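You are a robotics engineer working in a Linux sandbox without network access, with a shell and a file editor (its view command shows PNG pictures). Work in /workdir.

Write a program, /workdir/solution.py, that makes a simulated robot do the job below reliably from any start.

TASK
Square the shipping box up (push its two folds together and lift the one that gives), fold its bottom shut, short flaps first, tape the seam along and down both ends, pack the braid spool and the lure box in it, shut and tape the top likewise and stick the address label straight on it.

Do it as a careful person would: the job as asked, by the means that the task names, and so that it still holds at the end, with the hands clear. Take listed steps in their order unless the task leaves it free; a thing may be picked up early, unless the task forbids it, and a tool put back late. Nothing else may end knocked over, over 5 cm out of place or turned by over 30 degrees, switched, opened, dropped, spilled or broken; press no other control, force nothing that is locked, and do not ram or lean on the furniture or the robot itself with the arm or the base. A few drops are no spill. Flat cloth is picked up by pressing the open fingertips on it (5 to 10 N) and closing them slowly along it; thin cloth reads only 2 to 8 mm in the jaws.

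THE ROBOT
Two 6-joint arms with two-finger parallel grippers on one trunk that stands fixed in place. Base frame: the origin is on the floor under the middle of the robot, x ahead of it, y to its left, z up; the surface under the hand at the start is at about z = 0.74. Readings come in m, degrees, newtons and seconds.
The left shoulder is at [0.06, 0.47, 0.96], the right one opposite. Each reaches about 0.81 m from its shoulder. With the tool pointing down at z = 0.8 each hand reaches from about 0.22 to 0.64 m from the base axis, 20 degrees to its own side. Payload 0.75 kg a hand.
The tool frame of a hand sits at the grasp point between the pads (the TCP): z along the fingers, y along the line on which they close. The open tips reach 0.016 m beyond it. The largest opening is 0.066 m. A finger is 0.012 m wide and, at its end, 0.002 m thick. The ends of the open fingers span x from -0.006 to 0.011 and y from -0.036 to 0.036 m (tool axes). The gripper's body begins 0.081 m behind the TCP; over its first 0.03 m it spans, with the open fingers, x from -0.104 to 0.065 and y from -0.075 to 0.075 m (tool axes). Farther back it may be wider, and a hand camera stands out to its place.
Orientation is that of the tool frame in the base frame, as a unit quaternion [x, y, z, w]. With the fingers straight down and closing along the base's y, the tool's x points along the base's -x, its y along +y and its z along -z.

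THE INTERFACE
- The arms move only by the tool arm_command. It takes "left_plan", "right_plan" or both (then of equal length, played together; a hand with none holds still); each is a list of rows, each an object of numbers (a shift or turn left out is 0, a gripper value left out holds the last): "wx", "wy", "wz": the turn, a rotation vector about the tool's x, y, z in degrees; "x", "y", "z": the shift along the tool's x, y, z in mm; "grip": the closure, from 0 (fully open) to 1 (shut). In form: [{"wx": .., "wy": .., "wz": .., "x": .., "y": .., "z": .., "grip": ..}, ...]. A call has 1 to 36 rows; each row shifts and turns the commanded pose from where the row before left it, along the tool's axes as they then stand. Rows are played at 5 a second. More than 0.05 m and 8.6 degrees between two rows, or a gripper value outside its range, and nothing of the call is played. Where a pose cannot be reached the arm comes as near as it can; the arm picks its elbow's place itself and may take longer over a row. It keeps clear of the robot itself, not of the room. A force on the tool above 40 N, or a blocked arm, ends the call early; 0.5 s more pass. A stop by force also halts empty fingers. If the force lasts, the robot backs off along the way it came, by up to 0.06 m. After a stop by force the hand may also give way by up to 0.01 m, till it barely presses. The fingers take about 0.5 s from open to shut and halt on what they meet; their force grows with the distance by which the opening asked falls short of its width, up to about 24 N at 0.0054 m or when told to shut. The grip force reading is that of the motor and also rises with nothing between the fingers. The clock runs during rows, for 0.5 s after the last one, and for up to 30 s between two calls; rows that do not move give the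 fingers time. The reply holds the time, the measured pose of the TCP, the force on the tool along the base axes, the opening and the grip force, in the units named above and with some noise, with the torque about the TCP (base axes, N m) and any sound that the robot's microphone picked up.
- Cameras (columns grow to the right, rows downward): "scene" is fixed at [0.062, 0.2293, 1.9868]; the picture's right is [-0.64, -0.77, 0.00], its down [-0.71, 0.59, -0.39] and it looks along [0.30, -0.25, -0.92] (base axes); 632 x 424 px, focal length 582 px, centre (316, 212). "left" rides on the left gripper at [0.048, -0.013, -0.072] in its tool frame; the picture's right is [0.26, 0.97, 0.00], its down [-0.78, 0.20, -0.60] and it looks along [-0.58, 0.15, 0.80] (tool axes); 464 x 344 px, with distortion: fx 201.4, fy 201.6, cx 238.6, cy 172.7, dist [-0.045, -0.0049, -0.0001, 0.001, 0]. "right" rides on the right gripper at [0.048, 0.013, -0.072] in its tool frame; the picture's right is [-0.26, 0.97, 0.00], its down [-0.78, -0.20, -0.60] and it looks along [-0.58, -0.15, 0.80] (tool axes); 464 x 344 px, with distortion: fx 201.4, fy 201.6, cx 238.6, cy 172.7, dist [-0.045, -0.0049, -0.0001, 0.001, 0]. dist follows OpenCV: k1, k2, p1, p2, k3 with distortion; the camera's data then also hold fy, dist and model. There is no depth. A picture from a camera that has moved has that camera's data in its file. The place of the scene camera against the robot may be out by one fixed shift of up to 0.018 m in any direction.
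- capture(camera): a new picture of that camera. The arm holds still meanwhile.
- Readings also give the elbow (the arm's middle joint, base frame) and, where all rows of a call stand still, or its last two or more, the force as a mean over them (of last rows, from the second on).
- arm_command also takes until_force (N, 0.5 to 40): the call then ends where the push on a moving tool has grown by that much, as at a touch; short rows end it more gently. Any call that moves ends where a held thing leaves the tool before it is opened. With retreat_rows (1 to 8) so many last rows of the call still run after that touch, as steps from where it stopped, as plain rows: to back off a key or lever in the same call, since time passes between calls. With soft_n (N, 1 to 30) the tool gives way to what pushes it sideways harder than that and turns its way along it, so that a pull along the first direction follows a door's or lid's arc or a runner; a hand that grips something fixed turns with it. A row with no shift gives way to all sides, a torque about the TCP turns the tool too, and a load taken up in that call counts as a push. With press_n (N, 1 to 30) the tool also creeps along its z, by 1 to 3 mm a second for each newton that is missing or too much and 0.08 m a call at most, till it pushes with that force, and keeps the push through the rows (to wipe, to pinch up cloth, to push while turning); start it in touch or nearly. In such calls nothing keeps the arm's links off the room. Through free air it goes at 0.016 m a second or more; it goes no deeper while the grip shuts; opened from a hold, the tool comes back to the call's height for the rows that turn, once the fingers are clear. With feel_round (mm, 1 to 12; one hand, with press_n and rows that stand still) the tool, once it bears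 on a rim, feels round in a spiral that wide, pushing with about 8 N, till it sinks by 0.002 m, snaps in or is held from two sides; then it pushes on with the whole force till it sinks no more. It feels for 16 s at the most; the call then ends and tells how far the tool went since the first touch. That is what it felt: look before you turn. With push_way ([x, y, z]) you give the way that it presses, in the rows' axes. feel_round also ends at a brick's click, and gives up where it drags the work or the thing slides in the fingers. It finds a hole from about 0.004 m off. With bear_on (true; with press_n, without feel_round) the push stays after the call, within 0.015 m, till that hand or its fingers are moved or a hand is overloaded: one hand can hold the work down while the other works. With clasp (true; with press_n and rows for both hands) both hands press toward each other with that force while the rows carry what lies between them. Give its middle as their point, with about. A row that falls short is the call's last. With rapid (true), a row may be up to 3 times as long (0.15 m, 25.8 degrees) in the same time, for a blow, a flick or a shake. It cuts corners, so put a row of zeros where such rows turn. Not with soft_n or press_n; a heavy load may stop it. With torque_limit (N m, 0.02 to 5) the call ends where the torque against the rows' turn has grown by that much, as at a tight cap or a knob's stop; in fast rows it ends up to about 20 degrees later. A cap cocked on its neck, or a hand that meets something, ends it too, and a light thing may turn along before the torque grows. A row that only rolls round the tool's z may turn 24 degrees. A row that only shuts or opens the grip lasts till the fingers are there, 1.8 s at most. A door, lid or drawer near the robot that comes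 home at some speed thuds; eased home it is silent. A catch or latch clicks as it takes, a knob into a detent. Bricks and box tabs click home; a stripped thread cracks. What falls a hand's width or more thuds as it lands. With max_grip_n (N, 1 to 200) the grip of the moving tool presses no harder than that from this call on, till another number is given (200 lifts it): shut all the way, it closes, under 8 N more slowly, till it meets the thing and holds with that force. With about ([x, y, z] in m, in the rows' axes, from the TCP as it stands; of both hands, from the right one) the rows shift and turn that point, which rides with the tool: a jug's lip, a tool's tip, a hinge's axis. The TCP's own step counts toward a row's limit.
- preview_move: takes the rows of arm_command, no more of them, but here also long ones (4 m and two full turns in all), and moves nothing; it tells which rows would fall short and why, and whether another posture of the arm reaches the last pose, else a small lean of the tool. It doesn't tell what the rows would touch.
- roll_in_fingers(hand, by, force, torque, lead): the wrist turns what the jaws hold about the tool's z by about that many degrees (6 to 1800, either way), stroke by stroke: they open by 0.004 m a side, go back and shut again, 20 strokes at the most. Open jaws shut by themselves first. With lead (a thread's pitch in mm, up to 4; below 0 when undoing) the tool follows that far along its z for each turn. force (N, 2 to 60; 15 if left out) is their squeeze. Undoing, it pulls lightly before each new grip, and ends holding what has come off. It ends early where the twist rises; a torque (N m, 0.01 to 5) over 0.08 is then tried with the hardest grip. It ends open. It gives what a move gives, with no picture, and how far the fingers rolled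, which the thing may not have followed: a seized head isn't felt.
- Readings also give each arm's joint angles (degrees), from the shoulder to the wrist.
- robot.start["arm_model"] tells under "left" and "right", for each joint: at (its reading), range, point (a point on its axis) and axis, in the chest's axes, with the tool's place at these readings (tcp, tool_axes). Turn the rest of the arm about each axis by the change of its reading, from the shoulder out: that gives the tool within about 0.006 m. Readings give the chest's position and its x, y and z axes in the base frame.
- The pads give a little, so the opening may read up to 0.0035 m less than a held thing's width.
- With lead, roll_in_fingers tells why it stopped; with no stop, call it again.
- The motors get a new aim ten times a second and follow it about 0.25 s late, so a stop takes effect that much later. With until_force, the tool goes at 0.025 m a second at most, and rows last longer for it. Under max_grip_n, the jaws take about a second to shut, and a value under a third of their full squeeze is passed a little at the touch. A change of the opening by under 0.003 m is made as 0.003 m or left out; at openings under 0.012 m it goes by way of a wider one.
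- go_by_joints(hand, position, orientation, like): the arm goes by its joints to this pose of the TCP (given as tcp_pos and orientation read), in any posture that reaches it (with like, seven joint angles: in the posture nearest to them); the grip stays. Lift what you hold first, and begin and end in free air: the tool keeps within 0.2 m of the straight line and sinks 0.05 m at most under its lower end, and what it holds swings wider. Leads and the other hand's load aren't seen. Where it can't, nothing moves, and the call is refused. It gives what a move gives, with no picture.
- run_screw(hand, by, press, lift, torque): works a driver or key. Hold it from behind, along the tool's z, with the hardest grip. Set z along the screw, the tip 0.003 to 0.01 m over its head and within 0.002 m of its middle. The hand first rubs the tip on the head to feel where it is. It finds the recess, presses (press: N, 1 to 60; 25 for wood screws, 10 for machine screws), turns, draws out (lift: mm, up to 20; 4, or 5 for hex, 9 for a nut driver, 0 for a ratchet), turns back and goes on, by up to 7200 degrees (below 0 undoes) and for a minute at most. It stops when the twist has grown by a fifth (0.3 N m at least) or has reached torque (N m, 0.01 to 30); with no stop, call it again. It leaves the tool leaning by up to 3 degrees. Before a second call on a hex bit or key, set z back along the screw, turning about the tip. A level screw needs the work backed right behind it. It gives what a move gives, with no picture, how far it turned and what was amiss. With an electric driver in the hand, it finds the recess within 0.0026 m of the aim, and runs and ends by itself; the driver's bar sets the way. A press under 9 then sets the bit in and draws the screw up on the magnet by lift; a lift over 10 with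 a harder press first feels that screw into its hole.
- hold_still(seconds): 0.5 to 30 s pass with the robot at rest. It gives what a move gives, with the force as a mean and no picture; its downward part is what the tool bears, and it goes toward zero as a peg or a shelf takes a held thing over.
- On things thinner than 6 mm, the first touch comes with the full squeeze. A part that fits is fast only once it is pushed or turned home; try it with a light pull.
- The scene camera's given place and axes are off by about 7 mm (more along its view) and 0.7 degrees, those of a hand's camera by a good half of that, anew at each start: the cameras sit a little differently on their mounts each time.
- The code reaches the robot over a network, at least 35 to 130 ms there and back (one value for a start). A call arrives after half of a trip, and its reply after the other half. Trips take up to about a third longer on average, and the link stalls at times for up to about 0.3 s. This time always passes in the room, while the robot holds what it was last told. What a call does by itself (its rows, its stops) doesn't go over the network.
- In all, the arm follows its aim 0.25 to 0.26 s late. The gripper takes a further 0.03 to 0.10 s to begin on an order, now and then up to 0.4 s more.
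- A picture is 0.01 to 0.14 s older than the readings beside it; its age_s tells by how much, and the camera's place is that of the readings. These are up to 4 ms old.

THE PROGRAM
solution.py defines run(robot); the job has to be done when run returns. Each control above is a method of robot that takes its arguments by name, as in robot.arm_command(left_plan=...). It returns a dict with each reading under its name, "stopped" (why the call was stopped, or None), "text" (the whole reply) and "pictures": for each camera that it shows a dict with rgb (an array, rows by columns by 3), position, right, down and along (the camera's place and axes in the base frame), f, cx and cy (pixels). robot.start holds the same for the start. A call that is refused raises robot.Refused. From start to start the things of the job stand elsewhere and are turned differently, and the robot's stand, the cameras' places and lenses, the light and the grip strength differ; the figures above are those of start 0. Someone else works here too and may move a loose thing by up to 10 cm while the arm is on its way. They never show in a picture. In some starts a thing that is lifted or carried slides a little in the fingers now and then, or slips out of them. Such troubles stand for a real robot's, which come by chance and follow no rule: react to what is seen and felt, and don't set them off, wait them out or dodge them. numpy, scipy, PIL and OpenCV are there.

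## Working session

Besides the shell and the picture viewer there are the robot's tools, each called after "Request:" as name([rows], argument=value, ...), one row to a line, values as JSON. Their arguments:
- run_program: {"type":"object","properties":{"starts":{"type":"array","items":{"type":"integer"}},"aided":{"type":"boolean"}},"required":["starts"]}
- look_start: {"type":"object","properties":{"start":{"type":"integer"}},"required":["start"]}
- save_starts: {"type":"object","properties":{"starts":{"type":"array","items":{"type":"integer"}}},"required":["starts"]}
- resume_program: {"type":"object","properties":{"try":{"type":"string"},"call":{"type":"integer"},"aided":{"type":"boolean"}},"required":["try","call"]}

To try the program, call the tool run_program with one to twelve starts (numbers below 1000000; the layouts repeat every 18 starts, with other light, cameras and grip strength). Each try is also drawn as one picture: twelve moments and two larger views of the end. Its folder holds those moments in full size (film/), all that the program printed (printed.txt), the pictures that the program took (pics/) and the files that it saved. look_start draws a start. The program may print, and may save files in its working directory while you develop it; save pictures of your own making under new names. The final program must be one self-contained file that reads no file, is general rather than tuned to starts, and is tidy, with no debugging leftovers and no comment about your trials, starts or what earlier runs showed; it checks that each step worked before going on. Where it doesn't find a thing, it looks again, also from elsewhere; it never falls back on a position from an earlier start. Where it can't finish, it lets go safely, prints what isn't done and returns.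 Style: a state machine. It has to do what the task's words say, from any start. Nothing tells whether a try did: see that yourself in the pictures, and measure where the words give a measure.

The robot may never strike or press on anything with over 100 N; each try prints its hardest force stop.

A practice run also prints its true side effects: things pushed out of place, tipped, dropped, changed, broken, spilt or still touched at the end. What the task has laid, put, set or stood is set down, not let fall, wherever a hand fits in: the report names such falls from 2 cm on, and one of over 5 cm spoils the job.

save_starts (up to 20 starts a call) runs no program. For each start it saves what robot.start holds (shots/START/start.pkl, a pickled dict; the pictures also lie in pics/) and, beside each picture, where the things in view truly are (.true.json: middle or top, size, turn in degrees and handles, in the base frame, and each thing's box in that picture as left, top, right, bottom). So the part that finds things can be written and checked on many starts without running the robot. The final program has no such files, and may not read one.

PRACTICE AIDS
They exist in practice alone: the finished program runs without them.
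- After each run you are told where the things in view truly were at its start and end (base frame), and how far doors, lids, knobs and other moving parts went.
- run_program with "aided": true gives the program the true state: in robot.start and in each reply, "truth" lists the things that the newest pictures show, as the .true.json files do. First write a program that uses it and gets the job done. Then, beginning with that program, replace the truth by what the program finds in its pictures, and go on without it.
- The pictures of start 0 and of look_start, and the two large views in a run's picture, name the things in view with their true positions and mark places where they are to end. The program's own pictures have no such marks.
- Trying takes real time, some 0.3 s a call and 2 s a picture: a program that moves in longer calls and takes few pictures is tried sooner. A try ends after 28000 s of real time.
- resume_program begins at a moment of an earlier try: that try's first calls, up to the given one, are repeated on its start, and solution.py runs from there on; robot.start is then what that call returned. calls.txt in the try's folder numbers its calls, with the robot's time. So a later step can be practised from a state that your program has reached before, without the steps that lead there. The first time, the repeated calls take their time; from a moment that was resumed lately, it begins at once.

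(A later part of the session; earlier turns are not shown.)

```bash
cd /workdir && wc -l src/*.py && grep -n "^    def \|^def \|^class " src/d_job.py
```

```text
  429 src/a_core.py
  468 src/b_see.py
  197 src/c_poses.py
  913 src/d_job.py
 2007 total
33:def spread(place=0.0, height=0.0, yaw=0.0, tilt=0.0, corner=0.0, flaps=0.0):
37:class Job:
40:    def __init__(self, robot):
51:    def run(self):
59:    def step(self, state):
68:    def tries(self, state=None):
73:    def recover(self):
100:    def give_up(self):
107:    def leave(self):
110:    def find_box(self):
133:    def see_box(self, cameras, *guesses, search=True, scan=(), **spreads):
156:    def take_past_box(self, *cameras):
163:    def box_has_moved(self, *cameras):
167:    def overlook(self, middle):
172:    def inspect(self, scan=range(4)):
177:    def look_left(self):
183:    def look_right(self):
188:    def park(self, *hands):
193:    def survey(self):
217:    def place_blank(self):
242:    def push_folds(self):
260:    def squeeze(self, force, across):
264:    def lift_fold(self):
300:    def check_open(self):
308:    def pinch_flap(self):
321:    def pinches_card(self, hand):
324:    def check_pinch(self, *hands):
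328:    def lift_blank(self):
344:    def take_front_flap(self):
362:    def open_box(self):
377:    def pinch_along(self, boxes):
381:    def take_flaps(self, *hands):
393:    def release_flaps(self, *hands):
397:    def move_box(self, goal, *hands):
407:    def check_square(self):
417:    def shut_end(self):
420:    def fold_short_flaps(self):
440:    def fold_long_flaps(self):
478:    def hold_flaps(self):
484:    def check_flaps(self):
496:    def straddle_flaps(self, across):
505:    def fetch_gun(self):
537:    def holds_gun(self):
540:    def gun_pose(self, along, up, tilt, flex=0.0):
546:    def roll(self, along, up, tilt, push=(0, 0), flex=0.0, step=0.008, across=0.002):
557:    def see_roller(self, *cameras):
574:    def start_tape(self):
605:    def brace(self, force):
610:    def roll_on(self, along, tilt):
614:    def finish_tape(self):
642:    def return_gun(self):
670:    def check_gun(self):
677:    def check_tape(self):
690:    def turn_over(self):
724:    def place_box(self):
738:    def pick_item(self):
767:    def holds(self, item):
770:    def place_item(self):
794:    def put_item_back(self):
804:    def next_item(self):
811:    def look_inside(self):
823:    def pick_label(self):
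849:    def make_room(self):
860:    def lay_label(self):
890:    def see_label(self):
899:    def press_label(self):
912:def run(robot):
```

```bash
cd /workdir && sed -n 1,520p src/d_job.py
```

```text
# ----------------------------------------------------------------------------------- the job

SURVEY = {'left': ((-61, -2, 123, -14, 19, 8), (-63, 18, 97, 18, 23, 107), (-82, 41, 57, 41, 61, 147), (-37, 37, 58, -25, 66, 123),
                   (-45, 39, 54, -35, 84, -4), (-31, 38, 67, -56, 75, -26), (-44, 1, 127, -110, 19, -94), (-82, 39, 60, 30, 63, -91)),
          'right': ((67, -28, 148, -53, 51, -31), (57, -9, 125, -35, 44, -105), (77, 38, 63, -51, 105, -92), (83, 35, 64, -30, 89, 142),
                    (17, 34, 69, 35, 91, 86), (-14, -26, 150, 66, 48, 133), (37, -43, 149, 18, 36, 53), (9, -26, 147, 55, 54, -2))}
FLAT_Z, BOTTOM_UP_Z, TOP_UP_Z = 0.747, 0.876, 0.793
WORK_YAW = -35
PACK_PLACE = V(0.36, -0.09, TOP_UP_Z)
LABEL_ASIDE = 0.041
MOST_VISITS = 7
OWN_FLAP = {'left': FRONT, 'right': BACK}

STEPS = ('square the box up', 'fold the bottom shut', 'tape the bottom', 'pack the box',
         'fold the top shut', 'tape the top', 'stick the label on')

# Where the job goes on once the hands are free again after trouble in a state, if not in that state itself.
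AFTER_TROUBLE = {
    'place_blank': 'find_box', 'push_folds': 'place_blank', 'lift_fold': 'check_open', 'check_open': 'find_box',
    'pinch_flap': 'check_open', 'lift_blank': 'find_box',
    'take_front_flap': 'find_box', 'open_box': 'find_box', 'check_square': 'find_box', 'turn_over': 'find_box',
    'place_box': 'find_box', 'place_item': 'place_box', 'fold_short_flaps': 'shut_end', 'fold_long_flaps': 'shut_end',
    'hold_flaps': 'check_tape', 'fetch_gun': 'return_gun', 'start_tape': 'return_gun', 'finish_tape': 'return_gun',
    'put_item_back': 'place_box', 'make_room': 'pick_label'}

# An item is gripped so far from its middle, and set down so far along the box with the hand tilted so far from the far wall.
Item = namedtuple('Item', 'name thing width symmetry offset along tilt')
ITEMS = (Item('lure box', LURE, 0.045, 180, 0.03, 0.046, 8), Item('braid spool', SPOOL, 0.056, 15, 0.003, -0.014, 0))


def spread(place=0.0, height=0.0, yaw=0.0, tilt=0.0, corner=0.0, flaps=0.0):
    return np.r_[place, place, height, yaw, tilt, tilt, corner, np.broadcast_to(flaps, 4), np.zeros(4)]


class Job:
    """The state machine: each state does one step, checks it, and returns the next state."""

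    def __init__(self, robot):
        self.body = Body(robot)
        self.eyes = Eyes(self.body)
        self.box, self.end = Box((0.42, -0.17, FLAT_Z), FLAT, 2), 0
        self.work, self.overbend = V(0.39, -0.115, 0), 144
        self.pictures = self.hanging = self.picked = None
        self.gun_home = self.held = self.seat = self.aside = self.level = None
        self.gun_astray, self.packed, self.slant = False, 0, 0.0
        self.bearing, self.way_back = (), []
        self.state, self.failed, self.done, self.visits = 'survey', None, 0, {}

    def run(self):
        while self.state:
            key = self.state, self.end + self.packed
            self.visits[key] = self.visits.get(key, 0) + 1
            self.state = self.step(self.state) if self.visits[key] <= MOST_VISITS else self.give_up()
        undone = STEPS[self.done:] + ('put the tape gun back',) * self.gun_astray
        print('Not done: ' + ', '.join(undone) if undone else 'The box is packed, taped and labelled.')

    def step(self, state):
        try:
            return getattr(self, state)()
        except (Trouble, self.body.robot.Refused) as trouble:
            print(f'Trouble in {state}: {trouble}')
            if state != 'recover':
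                self.failed = state
            return 'recover'

    def tries(self, state=None):
        return self.visits.get((state or self.state, self.end + self.packed), 0)

    # ---- getting out of trouble

    def recover(self):
        """Sets down and lets go what the hands bear, and takes them up into free air."""
        body = self.body
        way_back, self.way_back = self.way_back, []
        if way_back and self.pinches_card('right'):
            self.park('left')
            body.play(right=way_back)
        for _ in range(25):
            if not self.bearing or any(body.lag(hand)[2] > 0.007 or hand_points(body.want(hand))[:, 2].min() < TABLE + 0.015
                                       for hand in self.bearing):
                break
            body.shift(0.005, **dict.fromkeys(self.bearing, -0.01 * Z))
        body.relax(*HANDS)
        for hand in HANDS:
            if self.pinches_card(hand) and self.failed != 'lay_label':
                self.release_flaps(hand)
            elif hand in self.bearing:
                body.move(rows=8, grip={hand: 0}, max_grip_n=200, **{hand: backed(body.want(hand), 0.005)})
        self.bearing = ()
        low = [hand for hand in HANDS if steps_between(body.want(hand), PARK[hand], 0.05, 20) > 1]
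        if low:
            lift = np.clip(1.14 - min(body.want(hand)[0][2] for hand in low), 0, 0.12)
            body.move(0.015, **{hand: within_reach(hand, shifted(backed(body.want(hand), 0.03), lift * Z)) for hand in low})
        for hand in HANDS:
            body.reset(hand)
        return AFTER_TROUBLE.get(self.failed, self.failed)

    def give_up(self):
        self.failed = None
        self.step('recover')
        if self.holds_gun():
            self.step('return_gun')
        self.step('leave')

    def leave(self):
        self.park(*HANDS)

    def find_box(self):
        """Seeks the box in each posture that it can have now, and goes on from the one that it has."""
        if self.done < 3:
            flat = Box((0.42, -0.16, FLAT_Z), FLAT, 2)
            guesses = {'place_blank': flat, 'check_open': flat.opened(40),
                       'check_square': Box((0.40, -0.11, BOTTOM_UP_Z), rot(Z, -15) @ STANDING)}
        else:
            guesses = {'place_box': Box(PACK_PLACE, STANDING, flaps=[0] * 4 + [90] * 4)}
        self.overlook(V(*self.box.middle[:2], BOTTOM_UP_Z) + rot(Z, 120 * self.tries()) @ (0.02 * X))
        pictures, found = self.eyes.take('scene', *HANDS), {}
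        for state, guess in guesses.items():
            start, _ = guess.shape().search(pictures, guess.values(), 0.2, 55)
            x, share, _ = guess.shape().fit(pictures, start, spread(0.02, yaw=5, corner=8 * (guess.corner > 2)), (20, 12, 6, 3, 3))
            found[state] = share, guess.changed(x)
        state = max(found, key=lambda state: found[state][0])
        if found[state][0] < 0.45:
            return 'find_box'
        self.box = found[state][1]
        self.park(*HANDS)
        return state

    # ---- looking

    def see_box(self, cameras, *guesses, search=True, scan=(), **spreads):
        """Fits the box to new pictures; where it isn't as any guess has it, seeks it round the best one.
        The flaps named in `scan` are tried at all angles."""
        pictures, spreads = self.eyes.take(*cameras), spread(**spreads)
        fits = {guess: guess.shape().fit(pictures, guess.values(), spreads, (20, 12, 6, 3, 3))
                for guess in guesses or [self.box]}
        guess, (x, share, _) = max(fits.items(), key=lambda pair: pair[1][1])
        shape = guess.shape()
        if share < 0.7 and search:
            start, _ = shape.search(pictures, guess.values(), 0.13, 40)
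            elsewhere = shape.fit(pictures, start, spreads)
            if elsewhere[1] > max(share + 0.08, 0.4):
                x, share, _ = elsewhere
        for flap in scan:
            options = [x] + [np.where(np.arange(15) == 7 + flap, angle, x) for angle in range(-50, 91, 10)]
            x = max(options, key=lambda option: shape.evidence(pictures, option) + 3 * (option is x))
        if scan:
            x, share, _ = shape.fit(pictures, x, spreads, (8, 4, 3))
        if share < 0.4 and len(cameras) == 3:
            raise Trouble('the box is not seen')
        self.box, self.pictures = guess if share < 0.35 else guess.changed(x), pictures
        return self.box

    def take_past_box(self, *cameras):
        """Pictures of things that the box may hide in part."""
        pictures = self.eyes.take(*cameras)
        for picture in pictures:
            picture.screens = joined(picture.screens, self.box.panels())
        return pictures

    def box_has_moved(self, *cameras):
        before = self.box
        return not self.see_box(['scene', *cameras], place=0.01, yaw=3).near(before, 0.012, 5)

    def overlook(self, middle):
        target = middle + 0.04 * Z
        self.body.swing(target[2] + 0.13, left=look('left', target, facing(unit(V(-0.3, 1, 0)), 28), 0.36),
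                        right=look('right', target, facing(unit(V(-0.1, -1, 0)), 10), 0.38))

    def inspect(self, scan=range(4)):
        """Looks at the standing box from three sides."""
        self.overlook(self.box.middle)
        return self.see_box(['scene', *HANDS], scan=scan, place=0.015, yaw=5, corner=4, flaps=[6 * (flap in scan) for flap in range(4)])

    def look_left(self):
        """Pictures of the table's left part, from another place at each try."""
        target = (V(0.42, 0.16, 0.76), V(0.36, 0.26, 0.76), V(0.40, 0.06, 0.76))[(self.tries() - 1) % 3]
        self.body.swing(0.97, {'left': 0}, left=look('left', target, facing(unit(V(-0.5, 1, 0)), 8), 0.36, 18))
        return self.take_past_box('left', 'scene')

    def look_right(self):
        viewpoint = (V(0.5, -0.47, 1.03), V(0.47, -0.57, 1.03), V(0.47, -0.38, 1.03))[(self.tries() - 1) % 3]
        self.body.swing(0.95, {'right': 0}, right=(viewpoint, lean(-X, 8, rot(Z, -165) @ DOWN)))
        return self.take_past_box('right', 'scene')

    def park(self, *hands):
        self.body.swing(**{hand: PARK[hand] for hand in hands})

    # ---- squaring up

    def survey(self):
        body, eyes = self.body, self.eyes
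        for hand in HANDS:
            body.reset(hand, PARK[hand])
        body.grip(left=0, right=0)
        pictures = eyes.take('scene')
        for hand in HANDS:
            for joints in SURVEY[hand]:
                body.swing(0.92, **{hand: fk(hand, joints)[:2]})
                pictures += eyes.take(hand)
            self.park(hand)
        pictures += eyes.take('scene')
        shape, values = self.box.shape(), self.box.values()
        found = [shape.search([picture], values, 0.18, 35) for picture in (pictures[0], pictures[-1])]
        if min(contrast for _, contrast in found) < 0.4:
            found = [shape.search(pictures, values, 0.18, 35)] * 2
        first, last = (self.box.changed(x) for x, _ in found)
        if not first.near(last, 0.02, 8):
            return 'survey'
        self.box, share = eyes.calibrate(pictures, last)
        for hand in HANDS:
            body.reset(hand, PARK[hand])
        return 'place_blank' if share > 0.75 else 'survey'

    def place_blank(self):
        """Slides the flat box to where the hands have room at both its folds."""
        body = self.body
        solids = obstacles(self.look_left(), LURE, SPOOL, LABEL) + obstacles(self.look_right(), GUN)
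        box = self.see_box(['scene', *HANDS], place=0.02, yaw=4)
        goal = push_place(box, joined(TRUNK, *solids))
        if box.near(goal, 0.007, 3):
            return 'push_folds'
        aside = np.clip(-0.185 - min(box.middle[1], goal.middle[1]), 0, 0.06)

        def holds(z):
            return {hand: blank_hold(hand, box, aside, z) for hand in HANDS}
        body.swing(0.85, dict.fromkeys(HANDS, 1), **holds(0.12))
        if self.box_has_moved(*HANDS):
            return 'place_blank'
        body.move(**holds(0.02))
        for hand in HANDS:
            body.press(hand, -5 * Z)
        body.move(0.004, **holds(0.005))
        way = box.way_to(goal, 0.006, 1.5) + [goal] * 3
        body.track(**{hand: [blank_hold(hand, on_way, aside, 0.005) for on_way in way] for hand in HANDS})
        body.relax(*HANDS)
        body.shift(0.015, **dict.fromkeys(HANDS, 0.1 * Z))
        return 'push_folds' if self.see_box(['scene', *HANDS], goal, place=0.02, yaw=4).near(goal, 0.012, 6) else 'place_blank'

    def push_folds(self):
        """Sets the fingertips on the table beside both folds, and pushes those together."""
        body = self.body

        def hands(z):
            return {hand: fold_push(hand, self.box, 0.006, z) for hand in HANDS}
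        body.swing(0.85, dict.fromkeys(HANDS, 0), **hands(0.85))
        if self.box_has_moved(*HANDS):
            return 'place_blank'
        body.move(**hands(0.81))
        body.settle(*HANDS)
        body.move(0.01, **hands(TABLE + 0.015))
        if max(body.lag(hand)[2] for hand in HANDS) > 0.008:
            body.move(**hands(0.85))
            return 'place_blank'
        body.move(0.003, **hands(TABLE - 0.001))
        return 'lift_fold'

    def squeeze(self, force, across):
        self.body.press('left', -force * across)
        self.body.press('right', force * across)

    def lift_fold(self):
        """Lifts the right fold as it gives, while the left one slides toward it, till the box is square.
        Then it lets the box spring back as far as it will."""
        body, box = self.body, self.box
        x, y, z = box.middle
        squared = box.moved((min(x, 0.41), max(y - 0.135, -0.35), z), rot(Z, -2))
        below = (0.0055, 0.0045)[(self.tries() - 1) % 2] - body.lag('right')[2] + 0.006 * (box.corner > 2)

        def push(opened, force, out=0.0):
            """Gives how far the fingertips are apart, and how far the folds should be."""
            left, right, steep = opened.on_front(0, 0.12), opened.on_back(0, -0.12), max(opened.corner - 62, 0)
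            self.squeeze(force, unit(left - right))
            body.move(rows=5, left=fold_push('left', opened, out, TABLE + 0.0002 * steep, 14 + steep),
                      right=fold_push('right', opened, out, right[2] - below + 0.003 * sind(opened.corner)))
            tips = [p + R @ TIP_EDGE for p, R in map(body.pose, HANDS)]
            return np.linalg.norm([tips[0] - tips[1], left - right], axis=1)
        push(box, 0, 0.005)
        body.settle('right', within=0.0008)
        push(box, 4)
        shut, more = push(box, 9), 0.0
        for corner in np.linspace(box.corner + 4, 90, 15):
            place = box.toward(squared, 1 - cosd(corner) / cosd(box.corner))
            gave, due = shut - push(place.opened(corner), np.interp(corner, (30, 90), (10, 2.5)) + more)
            more = np.clip(more + 70 * (due - gave), -2, 2)
            if not 0.5 * due - 0.0025 < gave < due + 0.03:
                break
        else:
            body.wait(5)
        rest = max(box.corner, corner - 45)
        for part in np.linspace(0, 1, 7)[1:]:
            push(place.opened(corner + part * (rest - corner)), 1 - part)
        self.box = place.opened(max(box.corner, rest - 6))
        push(self.box, 0, 0.008)
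        body.move(0.015, **{hand: shifted(backed(body.want(hand), 0.03), 0.06 * Z) for hand in HANDS})
        return 'check_open'

    def check_open(self):
        self.overlook(self.box.middle + 0.05 * Z)
        box = self.see_box(['scene', *HANDS], *map(self.box.opened, (2, 20, 35, 50)), place=0.015, yaw=4, corner=5)
        if box.corner < 7:
            self.box = box.opened(2)
            return 'place_blank'
        return 'pinch_flap' if box.corner > 28 else 'push_folds'

    def pinch_flap(self):
        """Pinches the back flap, which now stands clear of the table."""
        body, pinch = self.body, back_pinch(self.box, 35)
        low = shifted(pinch, -0.022 * Z)
        body.swing(0.93, right=backed(low, 0.042))
        body.move(0.01, right=low)
        body.move(rows=3, right=pinch)
        body.grip(right=1)
        if self.pinches_card('right'):
            return 'lift_blank'
        self.release_flaps('right')
        return 'check_open'

    def pinches_card(self, hand):
        return 0.001 < self.body.opening(hand) < 0.0055

    def check_pinch(self, *hands):
        if not all(map(self.pinches_card, hands)):
            raise Trouble('a flap has slipped out of the fingers')

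    def lift_blank(self):
        """Tips the box up on its far end and lets it hang from the right hand."""
        body, box = self.body, self.box
        body.swing(0.95, {'left': 0.1}, left=look('left', V(0.39, -0.04, 0.94), facing(Y, 20), 0.33))
        far, path = box.on_front(0.136, 0), []
        for angle in range(5, 61, 5):
            tilted = box.moved(box.middle, box.axes @ rot(Y, angle))
            tilted.middle += far + angle * V(-0.0014, 0.0008, 0.0006) - tilted.on_front(0.136, 0)
            path.append(back_pinch(tilted, max(35 - angle, 0)))
        self.box = self.hanging = box.moved((0.40, -0.10, 0.925), STANDING, box.corner + 8)
        path += [back_pinch(on_way, 0) for on_way in tilted.way_to(self.hanging, 0.015, 4)]
        body.play(right=path)
        self.way_back = path[::-1]
        body.settle('right')
        return 'take_front_flap'

    def take_front_flap(self):
        """Pinches the front flap, leaning as far as keeps the two hands apart."""
        body = self.body
        body.wait(1)
        self.check_pinch('right')
        box = self.see_box(['scene', 'left'], self.hanging, search=False, place=0.01, height=0.01, yaw=4, tilt=6, corner=5)
        viewpoint, pinch = body.want('left'), front_pinch(box, clear_splay(box))
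        astride = front_pinch(box, 5)[0], pinch[1]
        body.swing(1.06, left=backed(astride, 0.055))
        body.move(0.01, left=astride)
        body.move(rows=4, grip={'left': 1}, left=pinch)
        body.grip(left=1)
        if self.pinches_card('left'):
            return 'open_box'
        self.release_flaps('left')
        body.swing(1.06, {'left': 0.1}, left=viewpoint)
        return 'take_front_flap'

    def open_box(self):
        """Bends the corners past square, so that they stay square, and sets the box down."""
        box = self.box
        self.bearing, self.way_back = HANDS, []
        upright = box.moved((0.39, -0.12, 0.915), rot(Z, -20) @ STANDING, 90)
        bent = upright.moved(upright.middle, corner=self.overbend)
        self.pinch_along(box.way_to(upright, angle=2) + upright.way_to(bent, angle=2))
        self.body.wait(8)
        goal = upright.moved(self.work + 0.897 * Z, rot(Z, WORK_YAW) @ STANDING)
        down = goal.moved(self.work + BOTTOM_UP_Z * Z)
        self.pinch_along(bent.way_to(upright, angle=4) + upright.way_to(goal) + goal.way_to(down, 0.004))
        self.release_flaps(*HANDS)
        self.box, self.bearing = down, ()
        return 'check_square'

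    def pinch_along(self, boxes):
        self.check_pinch(*HANDS)
        self.body.play(left=[front_pinch(box, clear_splay(box)) for box in boxes], right=[back_pinch(box, 12) for box in boxes])

    def take_flaps(self, *hands):
        """Pinches the long flaps of the standing box, and tells whether the hands have them."""
        body = self.body
        pinches = {hand: flap_pinch(hand, self.box, -self.box.flaps[OWN_FLAP[hand]]) for hand in hands}
        body.swing(self.box.middle[2] + 0.16, dict.fromkeys(hands, 0.2), **{hand: backed(pinches[hand], 0.055) for hand in hands})
        body.move(0.012, **pinches)
        body.grip(**dict.fromkeys(hands, 1))
        if all(map(self.pinches_card, hands)):
            return True
        self.release_flaps(*hands)
        return False

    def release_flaps(self, *hands):
        self.body.grip(**dict.fromkeys(hands, 0.4))
        self.body.move(0.02, **{hand: backed(self.body.want(hand), 0.055) for hand in hands})

    def move_box(self, goal, *hands):
        """Takes the open box by its long flaps to another place on the table."""
        box = self.box
        if self.take_flaps(*hands):
            up = [one.moved(one.middle + 0.004 * Z) for one in (box, goal)]
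            way = box.way_to(up[0]) + up[0].way_to(up[1], 0.008) + up[1].way_to(goal)
            self.body.play(**{hand: [flap_pinch(hand, on_way, -box.flaps[OWN_FLAP[hand]]) for on_way in way] for hand in hands})
            self.release_flaps(*hands)
            self.box = goal

    def check_square(self):
        box = self.inspect([FRONT, BACK])
        if abs(box.corner - 90) < 8:
            self.done = 1
            return 'fold_short_flaps'
        self.overbend = 150 + 4 * self.tries() if box.corner < 90 else 50 - 4 * self.tries()
        return 'open_box' if self.take_flaps(*HANDS) else 'check_square'

    # ---- shutting an end

    def shut_end(self):
        return 'fold_short_flaps' if self.inspect().flaps[FRONT] < 25 else 'fold_long_flaps'

    def fold_short_flaps(self):
        """Folds both short flaps in, past level, and holds them there till they have taken the bend."""
        body, box = self.body, self.box
        goal = box.moved(self.work + box.middle[2] * Z, rot(Z, WORK_YAW) @ STANDING)
        if not box.near(goal, 0.02, 7):
            self.move_box(goal, *HANDS)
            self.inspect()
            return 'fold_short_flaps'
        paths = {'left': short_sweep(box.rim(), -1), 'right': short_sweep(box.rim(), 1)}
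        body.swing(box.middle[2] + 0.16, dict.fromkeys(HANDS, 1), **{hand: shifted(path[0], 0.06 * Z) for hand, path in paths.items()})
        if self.box_has_moved():
            return 'shut_end'
        body.move(0.015, **{hand: path[0] for hand, path in paths.items()})
        body.play(**paths)
        body.wait(15)
        body.play(**{hand: path[::-2][:12] + [shifted(path[10], 0.06 * Z)] for hand, path in paths.items()})
        self.box.flaps[[FAR, NEAR]] = 85
        box = self.inspect()
        return 'fold_long_flaps' if min(box.flaps[[FAR, NEAR]]) > 55 else 'fold_short_flaps'

    def fold_long_flaps(self):
        """Folds the front flap while the right hand holds the box, then the back flap; the left hand keeps both down."""
        body, box = self.body, self.box
        rim, splay = box.rim(), -box.flaps[BACK]
        front = rim[1][:, 1]
        if splay < 12:
            body.swing(rim[0][2] + 0.11, {'right': 0.5}, right=back_brace(rim, 0.12))
            body.move(0.012, right=back_brace(rim, -0.007))
        elif self.take_flaps('right'):
            body.move(0.004, right=flap_pinch('right', box, min(splay, 20)))
        else:
            self.inspect()
            return 'fold_long_flaps'
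        start = shifted(long_push(rim, 1, min(box.flaps[FRONT], 0) - 10), 0.015 * front)
        body.swing(rim[0][2] + 0.11, {'left': 1}, left=shifted(start, 0.05 * Z))
        body.move(0.015, left=start)
        body.move(0.01, left=long_push(rim, 1, 0))
        body.track(2, left=[long_push(rim, 1, fold) for fold in np.r_[np.linspace(5, 92, 18), 92, 92]])
        body.relax('left')
        body.move(rows=8, left=long_push(rim, 1, 90, -0.016))
        if splay < 12:
            body.move(0.015, right=back_brace(rim, 0.11))
        else:
            body.play(right=[flap_pinch('right', box, angle) for angle in (*range(16, -18, -4), *[-17] * 10, -12, -8, -4, 0)])
            self.release_flaps('right')
        start = shifted(long_push(rim, -1, -10), -0.02 * front)
        body.move(right=shifted(start, 0.07 * Z), grip={'right': 1})
        body.move(0.02, right=start)
        body.track(right=[long_push(rim, -1, fold) for fold in np.linspace(-4, 93, 18)])
        body.relax('right')
        body.move(rows=5, right=long_push(rim, -1, 90, -0.004))
        body.shift(0.012, left=0.025 * front + 0.07 * Z)
        self.straddle_flaps(0.02)
        body.shift(right=0.05 * (Z - front))
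        body.swing(rim[0][2] + 0.06, {'right': 0}, right=PARK['right'])
        box.flaps[:4] = 90
        return 'check_flaps'

    def hold_flaps(self):
        self.park('right')
        self.straddle_flaps(0)
        self.box.flaps[:4] = 90
        return 'check_flaps'

    def check_flaps(self):
        """Both long flaps are down if the left fingertips lie at the rim's height on either side of the seam."""
        m, S = self.see_box(['scene'], place=0.01, yaw=4).rim()
        p, R = self.body.pose('left')
        _, across, up = S.T @ (p + R @ TIP - m)
        if abs(across) < 0.024 and abs(up) < 0.016:
            self.done = 2 + 3 * self.end
            return 'fetch_gun'
        self.body.relax('left')
        self.body.shift(0.015, left=0.08 * Z)
        return 'hold_flaps'

    def straddle_flaps(self, across):
        """The open left hand comes down on both long flaps."""
        body, rim = self.body, self.box.rim()
        body.swing(rim[0][2] + 0.06, {'left': 0}, left=straddle(rim, across, 0.07))
        body.track(left=[straddle(rim, 0.9 * across * k, 0.05 * k) for k in np.linspace(1, 0, 11)])
        body.move(rows=3, left=straddle(rim, 0, -0.01))

    # ---- taping

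    def fetch_gun(self):
        """Takes the gun by its handle and raises that in a light grip, till the gun rests against the palm."""
        body = self.body
        body.relax('right')
        middle, shift, yaw = REGION[GUN]
        gun, share = GUN.find(self.look_right(), middle, shift, yaw if self.tries() < 3 else 180)
        if share < 0.35:
            return 'fetch_gun'
        body.swing(0.84, right=backed(gun_grip(grippable(gun), 0), 0.09))
        near, share = GUN.refit(self.eyes.take('right'), gun)
        if share < 0.45 or steps_between(gun, near, 0.02, 10) > 1:
            return 'fetch_gun'
        gun = grippable(near)
        self.gun_home = self.gun_home or gun
        self.held = self.seat = V(0.009, 0, -0.003), gun_tool(np.eye(3), 42).T
        body.move(right=backed(gun_grip(gun, 0), 0.05))
```

```bash
cd /workdir && sed -n 520,913p src/d_job.py
```

```text
        body.move(right=backed(gun_grip(gun, 0), 0.05))
        body.settle('right')
        body.move(0.015, right=gun_grip(gun, 0))
        body.grip(10, right=1)
        if not self.holds_gun():
            body.grip(200, right=0)
            body.shift(right=0.1 * Z)
            return 'fetch_gun'
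        body.press('right', 2 * Z)
        body.play(right=[gun_grip(gun, raised) for raised in range(3, 55, 3)])
        body.grip(200, right=1)
        body.press('right', 4 * Z)
        body.move(right=(V(0.40, -0.48, 1.07), body.want('right')[1]))
        if not self.holds_gun():
            return 'fetch_gun'
        return 'return_gun' if self.gun_astray else 'start_tape'

    def holds_gun(self):
        return 0.017 < self.body.opening('right') < 0.029

    def gun_pose(self, along, up, tilt, flex=0.0):
        """The right hand's pose that puts the roller at a place over the seam's line, if the gun gives by `flex` degrees."""
        m, S = self.box.rim()
        R = gun_axes(S, tilt - flex) @ self.held[1].T
        return m + S @ V(along, self.aside, up) - gun_axes(S, tilt) @ ROLLER - R @ self.held[0], R

    def roll(self, along, up, tilt, push=(0, 0), flex=0.0, step=0.008, across=0.002):
        """Takes the roller to a place, pushing with so many newtons along the seam and upward; steers it on the seam."""
        m, S = self.box.rim()
        p, R = self.gun_pose(along, up, tilt, flex)
        grip, G = R @ self.held[0], R @ self.held[1]
        self.body.exert('right', (S @ V(push[0], 0, push[1]), grip + G @ ROLLER), (4 * Z, grip + G @ V(0.07, 0.01, 0)))
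        self.body.move(step, 3, right=(p, R))
        p, R = self.body.pose('right')
        off = (p + R @ (self.held[0] + self.held[1] @ ROLLER) - m) @ S[:, 1]
        self.aside = np.clip(self.aside - 0.6 * (off - across), -0.015, 0.028)

    def see_roller(self, *cameras):
        """Where the roller is from the middle of the seam. Also renews how the gun sits in the hand;
        by the hand's own camera alone only where it has clearly slid."""
        pictures = self.eyes.take('right') + self.take_past_box(*cameras)
        p, R = pictures[0].tool
        spreads = (0.004, 0.001, 0.003, 5, 1, 6) if cameras else (0.002, 0.001, 0.0005, 5, 0.3, 2)
        (origin, G), _ = GUN.fit(pictures, (p + R @ self.held[0], R @ self.held[1]), spreads, (30, 16, 8, 4, 3))
        if not self.holds_gun():
            raise Trouble('the gun is not in the hand')
        held = R.T @ (origin - p), frame_y(R.T @ G[:, 2] * V(1, 0, 1), -Y)
        if cameras:
            self.seat = held
        slid = np.linalg.norm(held[0] - self.seat[0]) > 0.006 or held[1][2, 0] < self.seat[1][2, 0] - 0.055
        self.held = held if slid else self.seat
        m, S = self.box.rim()
        return S.T @ (origin + G @ ROLLER - m)

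    def start_tape(self):
        """Sticks the tape on the far end, and rolls it up that and over the edge."""
        self.aside = 0.0
        self.body.swing(0.9, right=self.gun_pose(0.16, 0.035, 0))
        self.see_roller('left')
        self.roll(0.165, -0.015, -10, step=0.015)
        self.see_roller('left')
        self.roll(0.155, -0.05, -15, step=0.015)
        self.brace(3)
        rips, more = self.body.rips, 0
        for up, tilt, laid in ((-0.048, -14, 0), (-0.042, -12, 1), (-0.022, -7, 2), (0, 0, 2)):
            for more in range(more, 5):
                self.roll(0.136, up, tilt, (-3.3 - 0.6 * more, 0), 6.5 + more)
                if self.body.rips >= rips + laid:
                    break
        wall, _, height = self.see_roller('left')
        self.box.middle += np.clip(wall - 0.129, -0.02, 0) * self.box.rim()[1][:, 0]
        while height < 0.008 and up < 0.05:
            up += np.clip(0.012 - height, 0.005, 0.015)
            self.roll(0.133, up, 2, (-1.5, 0), 3)
            height = self.see_roller('left')[2]
        self.brace(0)
        for along in (0.101, 0.088, 0.075):
            self.level, up = 0.014, up + 0.004
            self.roll(along, up, 0)
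            self.roll(along - 0.004, self.level, 0, (0, -5))
            self.roll_on(0.07, 0)
            if self.see_roller('left')[0] < 0.098:
                return 'finish_tape'
        raise Trouble('the roller does not get over the edge')

    def brace(self, force):
        """The left hand pushes along the seam, against the gun."""
        self.body.press('left', force * self.box.rim()[1][:, 0] - 2.3 * abs(force) * Z)
        self.body.move(rows=4, left=self.body.want('left'))

    def roll_on(self, along, tilt):
        self.level += np.clip(self.body.lag('right')[2], -0.004, 0.004)
        self.roll(along, self.level, tilt, (0, -5))

    def finish_tape(self):
        """The left hand moves aside; the gun goes on along the seam and down the near end, and cuts the tape."""
        body = self.body
        rim = self.box.rim()
        body.relax('left')
        body.shift(0.012, left=rim[1] @ V(-0.01, 0, 0.05))
        body.move(left=side_hold(rim, 0.03))
        body.move(0.01, left=side_hold(rim, -0.008))
        self.see_box(['scene'], place=0.008, yaw=3)
        for along, tilt in ((0.04, 10), (0, 18), (-0.04, 24), (-0.08, 30), (-0.112, 42)):
            self.roll_on(along, tilt)
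            if along in (0, -0.08):
                self.see_roller()
        self.aside += 0.004
        self.roll(-0.124, self.level - 0.004, 52, (0, -3))
        self.roll(-0.135, -0.002, 60, (0, -2))
        rips, push = body.rips, 1.8
        self.roll(-0.136, -0.016, 66, (1.2, -1), across=0.005)
        self.brace(-2)
        for up, laid in ((-0.016, 1), (-0.026, 2), (-0.037, 2), (-0.047, 3), (-0.053, 3)):
            for push in np.arange(push, 4.01, 0.44):
                self.roll(-0.139 + 0.003 * push, up, 68, (push, 0), across=0.005 * push - 0.004)
                if body.rips >= rips + laid:
                    break
        for along, up, tilt in ((-0.17, -0.045, 58), (-0.19, -0.005, 35), (-0.22, 0.065, 15)):
            self.roll(along, up, tilt)
        return 'return_gun'

    def return_gun(self):
        """Sets the gun's nose down where it lay, and lowers the handle in a light grip."""
        body, home = self.body, self.gun_home
        body.relax('left')
        body.shift(0.015, left=0.05 * Z)
        body.swing(self.box.middle[2] + 0.1, left=PARK['left'])
        if not self.holds_gun():
            return 'check_gun' if home else 'check_tape'
        body.press('right', 4 * Z)
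        self.aside = -0.2
        if body.want('right')[0][0] < 0.3:
            body.move(right=self.gun_pose(-0.1, 0.06, 0))
        if body.want('right')[0][1] > -0.35:
            body.move(right=self.gun_pose(0.1, max(0.04, 0.95 - self.box.rim()[0][2]), 0))
        body.swing(0.9, right=(V(0.40, -0.48, 1.07), gun_tool(home[1], 90)))
        self.see_roller()
        tip = self.held[1].T @ (TIP - self.held[0])
        raised = math.degrees(math.asin(self.held[1][2, 0]))
        body.move(right=backed(gun_grip(home, raised, tip), 0.02))
        body.press('right', 2 * Z)
        body.move(0.006, right=gun_grip(home, raised, tip))
        body.grip(10, right=1)
        body.play(right=[gun_grip(home, angle, tip) for angle in np.linspace(raised, 0, 17)])
        body.relax('right')
        body.grip(200, right=0)
        body.shift(right=0.1 * Z)
        return 'check_gun'

    def check_gun(self):
        self.body.relax('right')
        self.body.swing(self.box.middle[2] + 0.12, {'right': 0}, right=backed(gun_grip(self.gun_home, 0), 0.1))
        gun, share = GUN.refit(self.eyes.take('right'), self.gun_home)
        self.gun_astray = bool(share < 0.5 or steps_between(self.gun_home, gun, 0.025, 14) > 1)
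        return 'fetch_gun' if self.gun_astray and self.tries() < 4 else 'check_tape'

    def check_tape(self):
        rim = self.box.rim()
        self.body.swing(rim[0][2] + 0.1, dict.fromkeys(HANDS, 0), **{hand: end_look(hand, rim) for hand in HANDS})
        box = self.see_box(['scene', *HANDS], scan=[FRONT, BACK], place=0.015, yaw=5, flaps=(4, 0, 4, 0))
        places = [(along, 0) for along in np.linspace(-0.1, 0.1, 6)]
        places += itertools.product((-0.122, 0.122), (0.014, 0.03, 0.047)[:3 if self.tries('finish_tape') < 3 else 2])
        if all([tape_shown(self.pictures, box.rim(), *place) for place in places]):
            box.flaps[:4], self.done = 90, 3 + 3 * self.end
            return 'pick_label' if self.end else 'turn_over'
        return 'hold_flaps'

    # ---- packing

    def turn_over(self):
        """Clasps the box between the two hands, lifts it, turns it over and sets it down on its bottom."""
        body, box = self.body, self.box
        start, high, end = box.middle - 0.019 * Z, V(0.38, -0.04, 0.99), PACK_PLACE + 0.019 * Z
        low = V(max(start[0], 0.38), *start[1:])
        keys = np.array([(*start, box.yaw(), 0, 36, min(32 + 300 * (low - start)[0], 42)), (*low, -15, 0, 34, 4),
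                         (*low + 0.02 * Z, -15, 0, 30, 0), (*low + 0.09 * Z, -12, 0, 10, 0),
                         (*high, 0, 0, 0, 0), (*high, 0, -90, 0, 0), (*high, 0, -180, 0, 0),
                         (*end + V(0, -0.025, 0.085), 0, -180, 0, 0), (*end + V(0, -0.025, 0.025), 0, -180, -30, 0),
                         (*end + 0.012 * Z, 0, -180, -36, -3), (*end - 0.004 * Z, 0, -180, -38, -8)])

        def hands(key, gap=0.0, up=0.0):
            return {hand: shifted(clasp(hand, key, gap), up * Z) for hand in HANDS}
        body.swing(1.0, dict.fromkeys(HANDS, 0), **hands(keys[0], 0.03, 0.09))
        if self.box_has_moved():
            return 'turn_over'
        body.move(**hands(keys[0], 0.025))
        body.move(0.006, **hands(keys[0]))
        for first, last in zip([keys[0], *keys], keys):
            self.squeeze(6, rot(Z, last[3]) @ Y)
            path = [hands(key) for key in np.linspace(first, last, 11)[1:]]
            body.play(**{hand: [poses[hand] for poses in path] for hand in HANDS})
            self.bearing = HANDS
            if (body.lag('right') - body.lag('left')) @ rot(Z, last[3]) @ Y > 0.035:
                self.bearing = ()
                raise Trouble('the box is not between the hands')
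        self.bearing = ()
        body.relax(*HANDS)
        body.move(rows=8, **hands(keys[-1]))
        body.move(0.008, **hands(keys[-1], 0.015, 0.005))
        body.move(**hands(keys[-1], 0.04, 0.15))
        self.box, self.end = Box(PACK_PLACE, STANDING, 180 - box.corner, [0] * 4 + [90] * 4), 1
        return 'place_box'

    def place_box(self):
        box = self.inspect()
        bottom_up = Box((*box.middle[:2], BOTTOM_UP_Z), box.axes, box.corner, [90] * 4 + [0] * 4)
        self.end = int(self.packed or not all(tape_shown(self.pictures, bottom_up.rim(), along, 0) for along in (-0.06, -0.02, 0.02, 0.06)))
        if not self.end:
            self.box = bottom_up
            return 'turn_over'
        goal = box.moved(PACK_PLACE, STANDING)
        if box.near(goal, 0.014, 8):
            self.park('right')
            return 'pick_item'
        self.move_box(goal, *HANDS)
        return 'place_box'

    def pick_item(self):
        body, item = self.body, ITEMS[self.packed]
        body.relax('left')
        pictures = self.look_left()
        place, share = item.thing.find(pictures, *REGION[item.thing])
        if share < 0.5:
            return 'look_inside' if self.tries() > 2 else 'pick_item'
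        solids = [self.box.panels(), TRUNK] + obstacles(pictures, LABEL, *(later.thing for later in ITEMS[self.packed + 1:]))
        angles = roomiest(place, item.offset, item.symmetry, joined(*solids), 5 + 5 * self.tries())
        grip = item_grip(place, item.offset, *angles)
        body.swing(0.95, left=shifted(grip, 0.2 * Z))
        body.move(left=shifted(grip, 0.075 * Z))
        body.settle('left')
        near, share = item.thing.refit(self.take_past_box('left'), place)
        if share < 0.5 or steps_between(place, near, 0.015, 10) > 1:
            body.shift(left=0.125 * Z)
            return 'pick_item'
        self.picked = item_grip(near, item.offset, *angles)
        body.move(left=shifted(self.picked, 0.045 * Z))
        body.settle('left')
        body.move(0.01, left=self.picked)
        if body.lag('left')[2] < 0.014:
            body.grip(12, left=1)
        if not self.holds(item):
            body.grip(left=0)
        body.press('left', Z)
        body.shift(0.02, left=0.22 * Z)
        return 'place_item' if self.holds(item) else 'place_box'

    def holds(self, item):
        return -0.014 < self.body.opening('left') - item.width < 0.004

    def place_item(self):
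        body, item = self.body, ITEMS[self.packed]

        def over(z, leaning=25, across=-0.03):
            S = self.box.rim()[1]
            return at(self.box.middle + S @ V(item.along, across, z - TOP_UP_Z), lean(-S[:, 0], item.tilt, facing(S[:, 1], leaning)))
        self.bearing = ('left',)
        body.swing(0.96, left=over(0.975, 32, 0.06))
        if not self.see_box(['scene', 'left'], place=0.01, yaw=3).near(Box(PACK_PLACE, STANDING), 0.03, 15):
            return 'put_item_back'
        body.move(left=over(0.97, 35))
        body.move(0.015, left=over(0.9, 28))
        body.track(2, left=[over(z) for z in np.linspace(0.88, 0.764, 10)])
        body.relax('left')
        held, down = self.holds(item), body.lag('left')[2] < 0.014
        if down:
            body.grip(200, left=1 - min(item.width + 0.011, 0.066) / 0.066)
        body.move(0.015, left=over(0.88))
        body.move(left=over(0.97, 30, 0))
        self.bearing = ()
        if not held:
            return 'look_inside'
        return self.next_item() if down else 'place_item'

    def put_item_back(self):
        body = self.body
        body.swing(0.96, left=shifted(self.picked, 0.22 * Z))
        body.move(0.015, left=self.picked)
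        body.relax('left')
        body.grip(200, left=0)
        self.bearing = ()
        body.shift(left=0.22 * Z)
        return 'place_box'

    def next_item(self):
        self.packed += 1
        if self.packed < len(ITEMS):
            return 'pick_item'
        self.done = 4
        return 'shut_end'

    def look_inside(self):
        """Looks whether an item that has left the hand lies in the box."""
        thing, floor = ITEMS[self.packed].thing, V(*self.box.middle[:2], TABLE + 0.007)
        self.body.swing(0.97, dict.fromkeys(HANDS, 0), left=PARK['left'], right=look('right', floor, facing(-Y, 0), 0.32, 30))
        pictures = self.take_past_box('right', 'scene')
        self.park('right')
        (p, _), share = thing.find(pictures, floor, 0.09, REGION[thing][2])
        inside = (np.abs((p - floor) @ self.box.rim()[1]) < V(0.11, 0.075, 1)).all()
        return self.next_item() if share > 0.5 and inside else 'pick_item'

    # ---- labelling

    def pick_label(self):
        """Pinches the end of the label that stands out of the feeder, and draws the label off."""
        body = self.body
        self.park('right')
        label, share = LABEL.find(self.look_left(), *REGION[LABEL])
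        if share < 0.5:
            return 'pick_label'

        def pinch(x, z):
            return label_pinch(label[0] + label[1] @ V(x - 0.057, 0, z), label[1][:, 0], 16, self.slant)
        self.slant = max(-10, heading(label[0] - SHOULDER['left']) + 18 - heading(label[1][:, 0]))
        if min(clearance(hand_points(pinch(x, 0)), self.box.panels()) for x in (-0.035, -0.01, 0.014)) < 0.02 and self.tries() < 3:
            return 'make_room'
        body.swing(0.9, {'left': 0.4}, left=pinch(-0.05, 0.07))
        near, share = LABEL.refit(self.eyes.take('left', 'scene'), label)
        if share < 0.4 or steps_between(label, near, 0.012, 8) > 1:
            return 'pick_label'
        label = near
        body.move(left=pinch(-0.03, 0.008))
        body.settle('left')
        body.move(0.008, left=pinch(0.014, -0.001))
        body.grip(200, left=1)
        for x, z in ((-0.006, 0.007), (-0.026, 0.017), (-0.036, 0.06), (-0.036, 0.14)):
            body.move(0.01, left=pinch(x, z))
        return 'lay_label'

    def make_room(self):
        """Pushes the shut box away from the feeder."""
        body, rim = self.body, self.box.rim()
        body.swing(0.88, left=nudge(rim, 0.11, 0.04))
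        body.move(0.015, left=nudge(rim, 0.105, -0.025))
        body.move(0.005, left=nudge(rim, 0.045, -0.025))
        body.move(0.015, left=nudge(rim, 0.08, 0.05))
        self.park('left')
        self.see_box(['scene'], self.box.moved(self.box.middle - 0.04 * rim[1][:, 1]), place=0.02, yaw=8)
        return 'pick_label'

    def lay_label(self):
        """Lines the hanging label up with the seam and lays it beside that; the right hand pins it as the left lets go."""
        body = self.body
        m, S = rim = self.box.rim()
        aside, turned = LABEL_ASIDE, 0.0

        def over(along, up):
            return label_pinch(m + S @ V(along, aside, up), rot(Z, turned) @ S[:, 0], 20, self.slant)
        body.swing(m[2] + 0.1, {'right': 0}, left=over(-0.04, 0.11), right=label_look(rim))
        m, S = rim = self.see_box(['scene', 'right'], place=0.01, yaw=3).rim()
        for _ in range(2):
            body.move(0.01, left=over(-0.025, 0.072))
            body.settle('left')
            hanging = rot(Z, turned) @ S @ rot(Y, 35)
            guess = m + S @ V(-0.025, aside, 0.072) + 0.043 * hanging[:, 0], hanging
            (p, R), share = LABEL.fit(self.eyes.take('right', 'scene'), guess, (0.006, 0.006, 0.003, 6, 4, 6), (16, 8, 4, 3))
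            if share < 0.3:
                return 'pick_label'
            askew = heading(S.T @ R[:, 0])
            turned -= askew
            aside -= (p - m) @ S[:, 1] - 0.035 * sind(askew) - LABEL_ASIDE
        for along, up in ((-0.025, 0.07), (-0.028, 0.05), (-0.035, 0.03), (-0.04, 0.015), (-0.042, 0.008)):
            body.move(0.006, left=over(along, up))
        body.swing(m[2] + 0.06, {'right': 1}, right=dab(m + S @ V(0.03, LABEL_ASIDE, 0.05), S))
        body.move(0.008, right=dab(m + S @ V(0.03, LABEL_ASIDE, -0.005), S))
        body.grip(left=0.8)
        body.move(0.005, left=over(-0.08, 0.012))
        body.move(left=over(-0.11, 0.07))
        return 'press_label'

    def see_label(self):
        """Where the label lies on the box, and whether it is straight and wholly on the top."""
        body, rim = self.body, self.box.rim()
        body.shift(0.015, right=0.04 * Z)
        body.swing(rim[0][2] + 0.06, dict.fromkeys(HANDS, 0), left=PARK['left'], right=label_look(rim))
        m, S = self.see_box(['scene', 'right'], place=0.01, yaw=3).rim()
        (p, R), share = LABEL.refit(self.pictures, (m + S @ V(0, LABEL_ASIDE, 0.002), S))
        return p, share > 0.5 and abs(heading(S.T @ R[:, 0])) < 5 and abs((p - m) @ S[:, 1]) < 0.05

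    def press_label(self):
        body = self.body
        middle, _ = self.see_label()
        S = self.box.rim()[1]
        body.swing(middle[2] + 0.06, {'right': 1}, right=dab(middle + 0.03 * Z, S))
        for along, across in itertools.product((0, 0.042, -0.042), (0, 0.024, -0.024)):
            above, below = (dab(middle + S @ V(along, across, up), S) for up in (0.012, -0.009))
            body.play(right=[above] * 2 + line(above, below, 3) + [below] * 3 + line(below, above, 2) + [above])
        if self.see_label()[1]:
            self.done = len(STEPS)
        return 'leave'


def run(robot):
    Job(robot).run()
```

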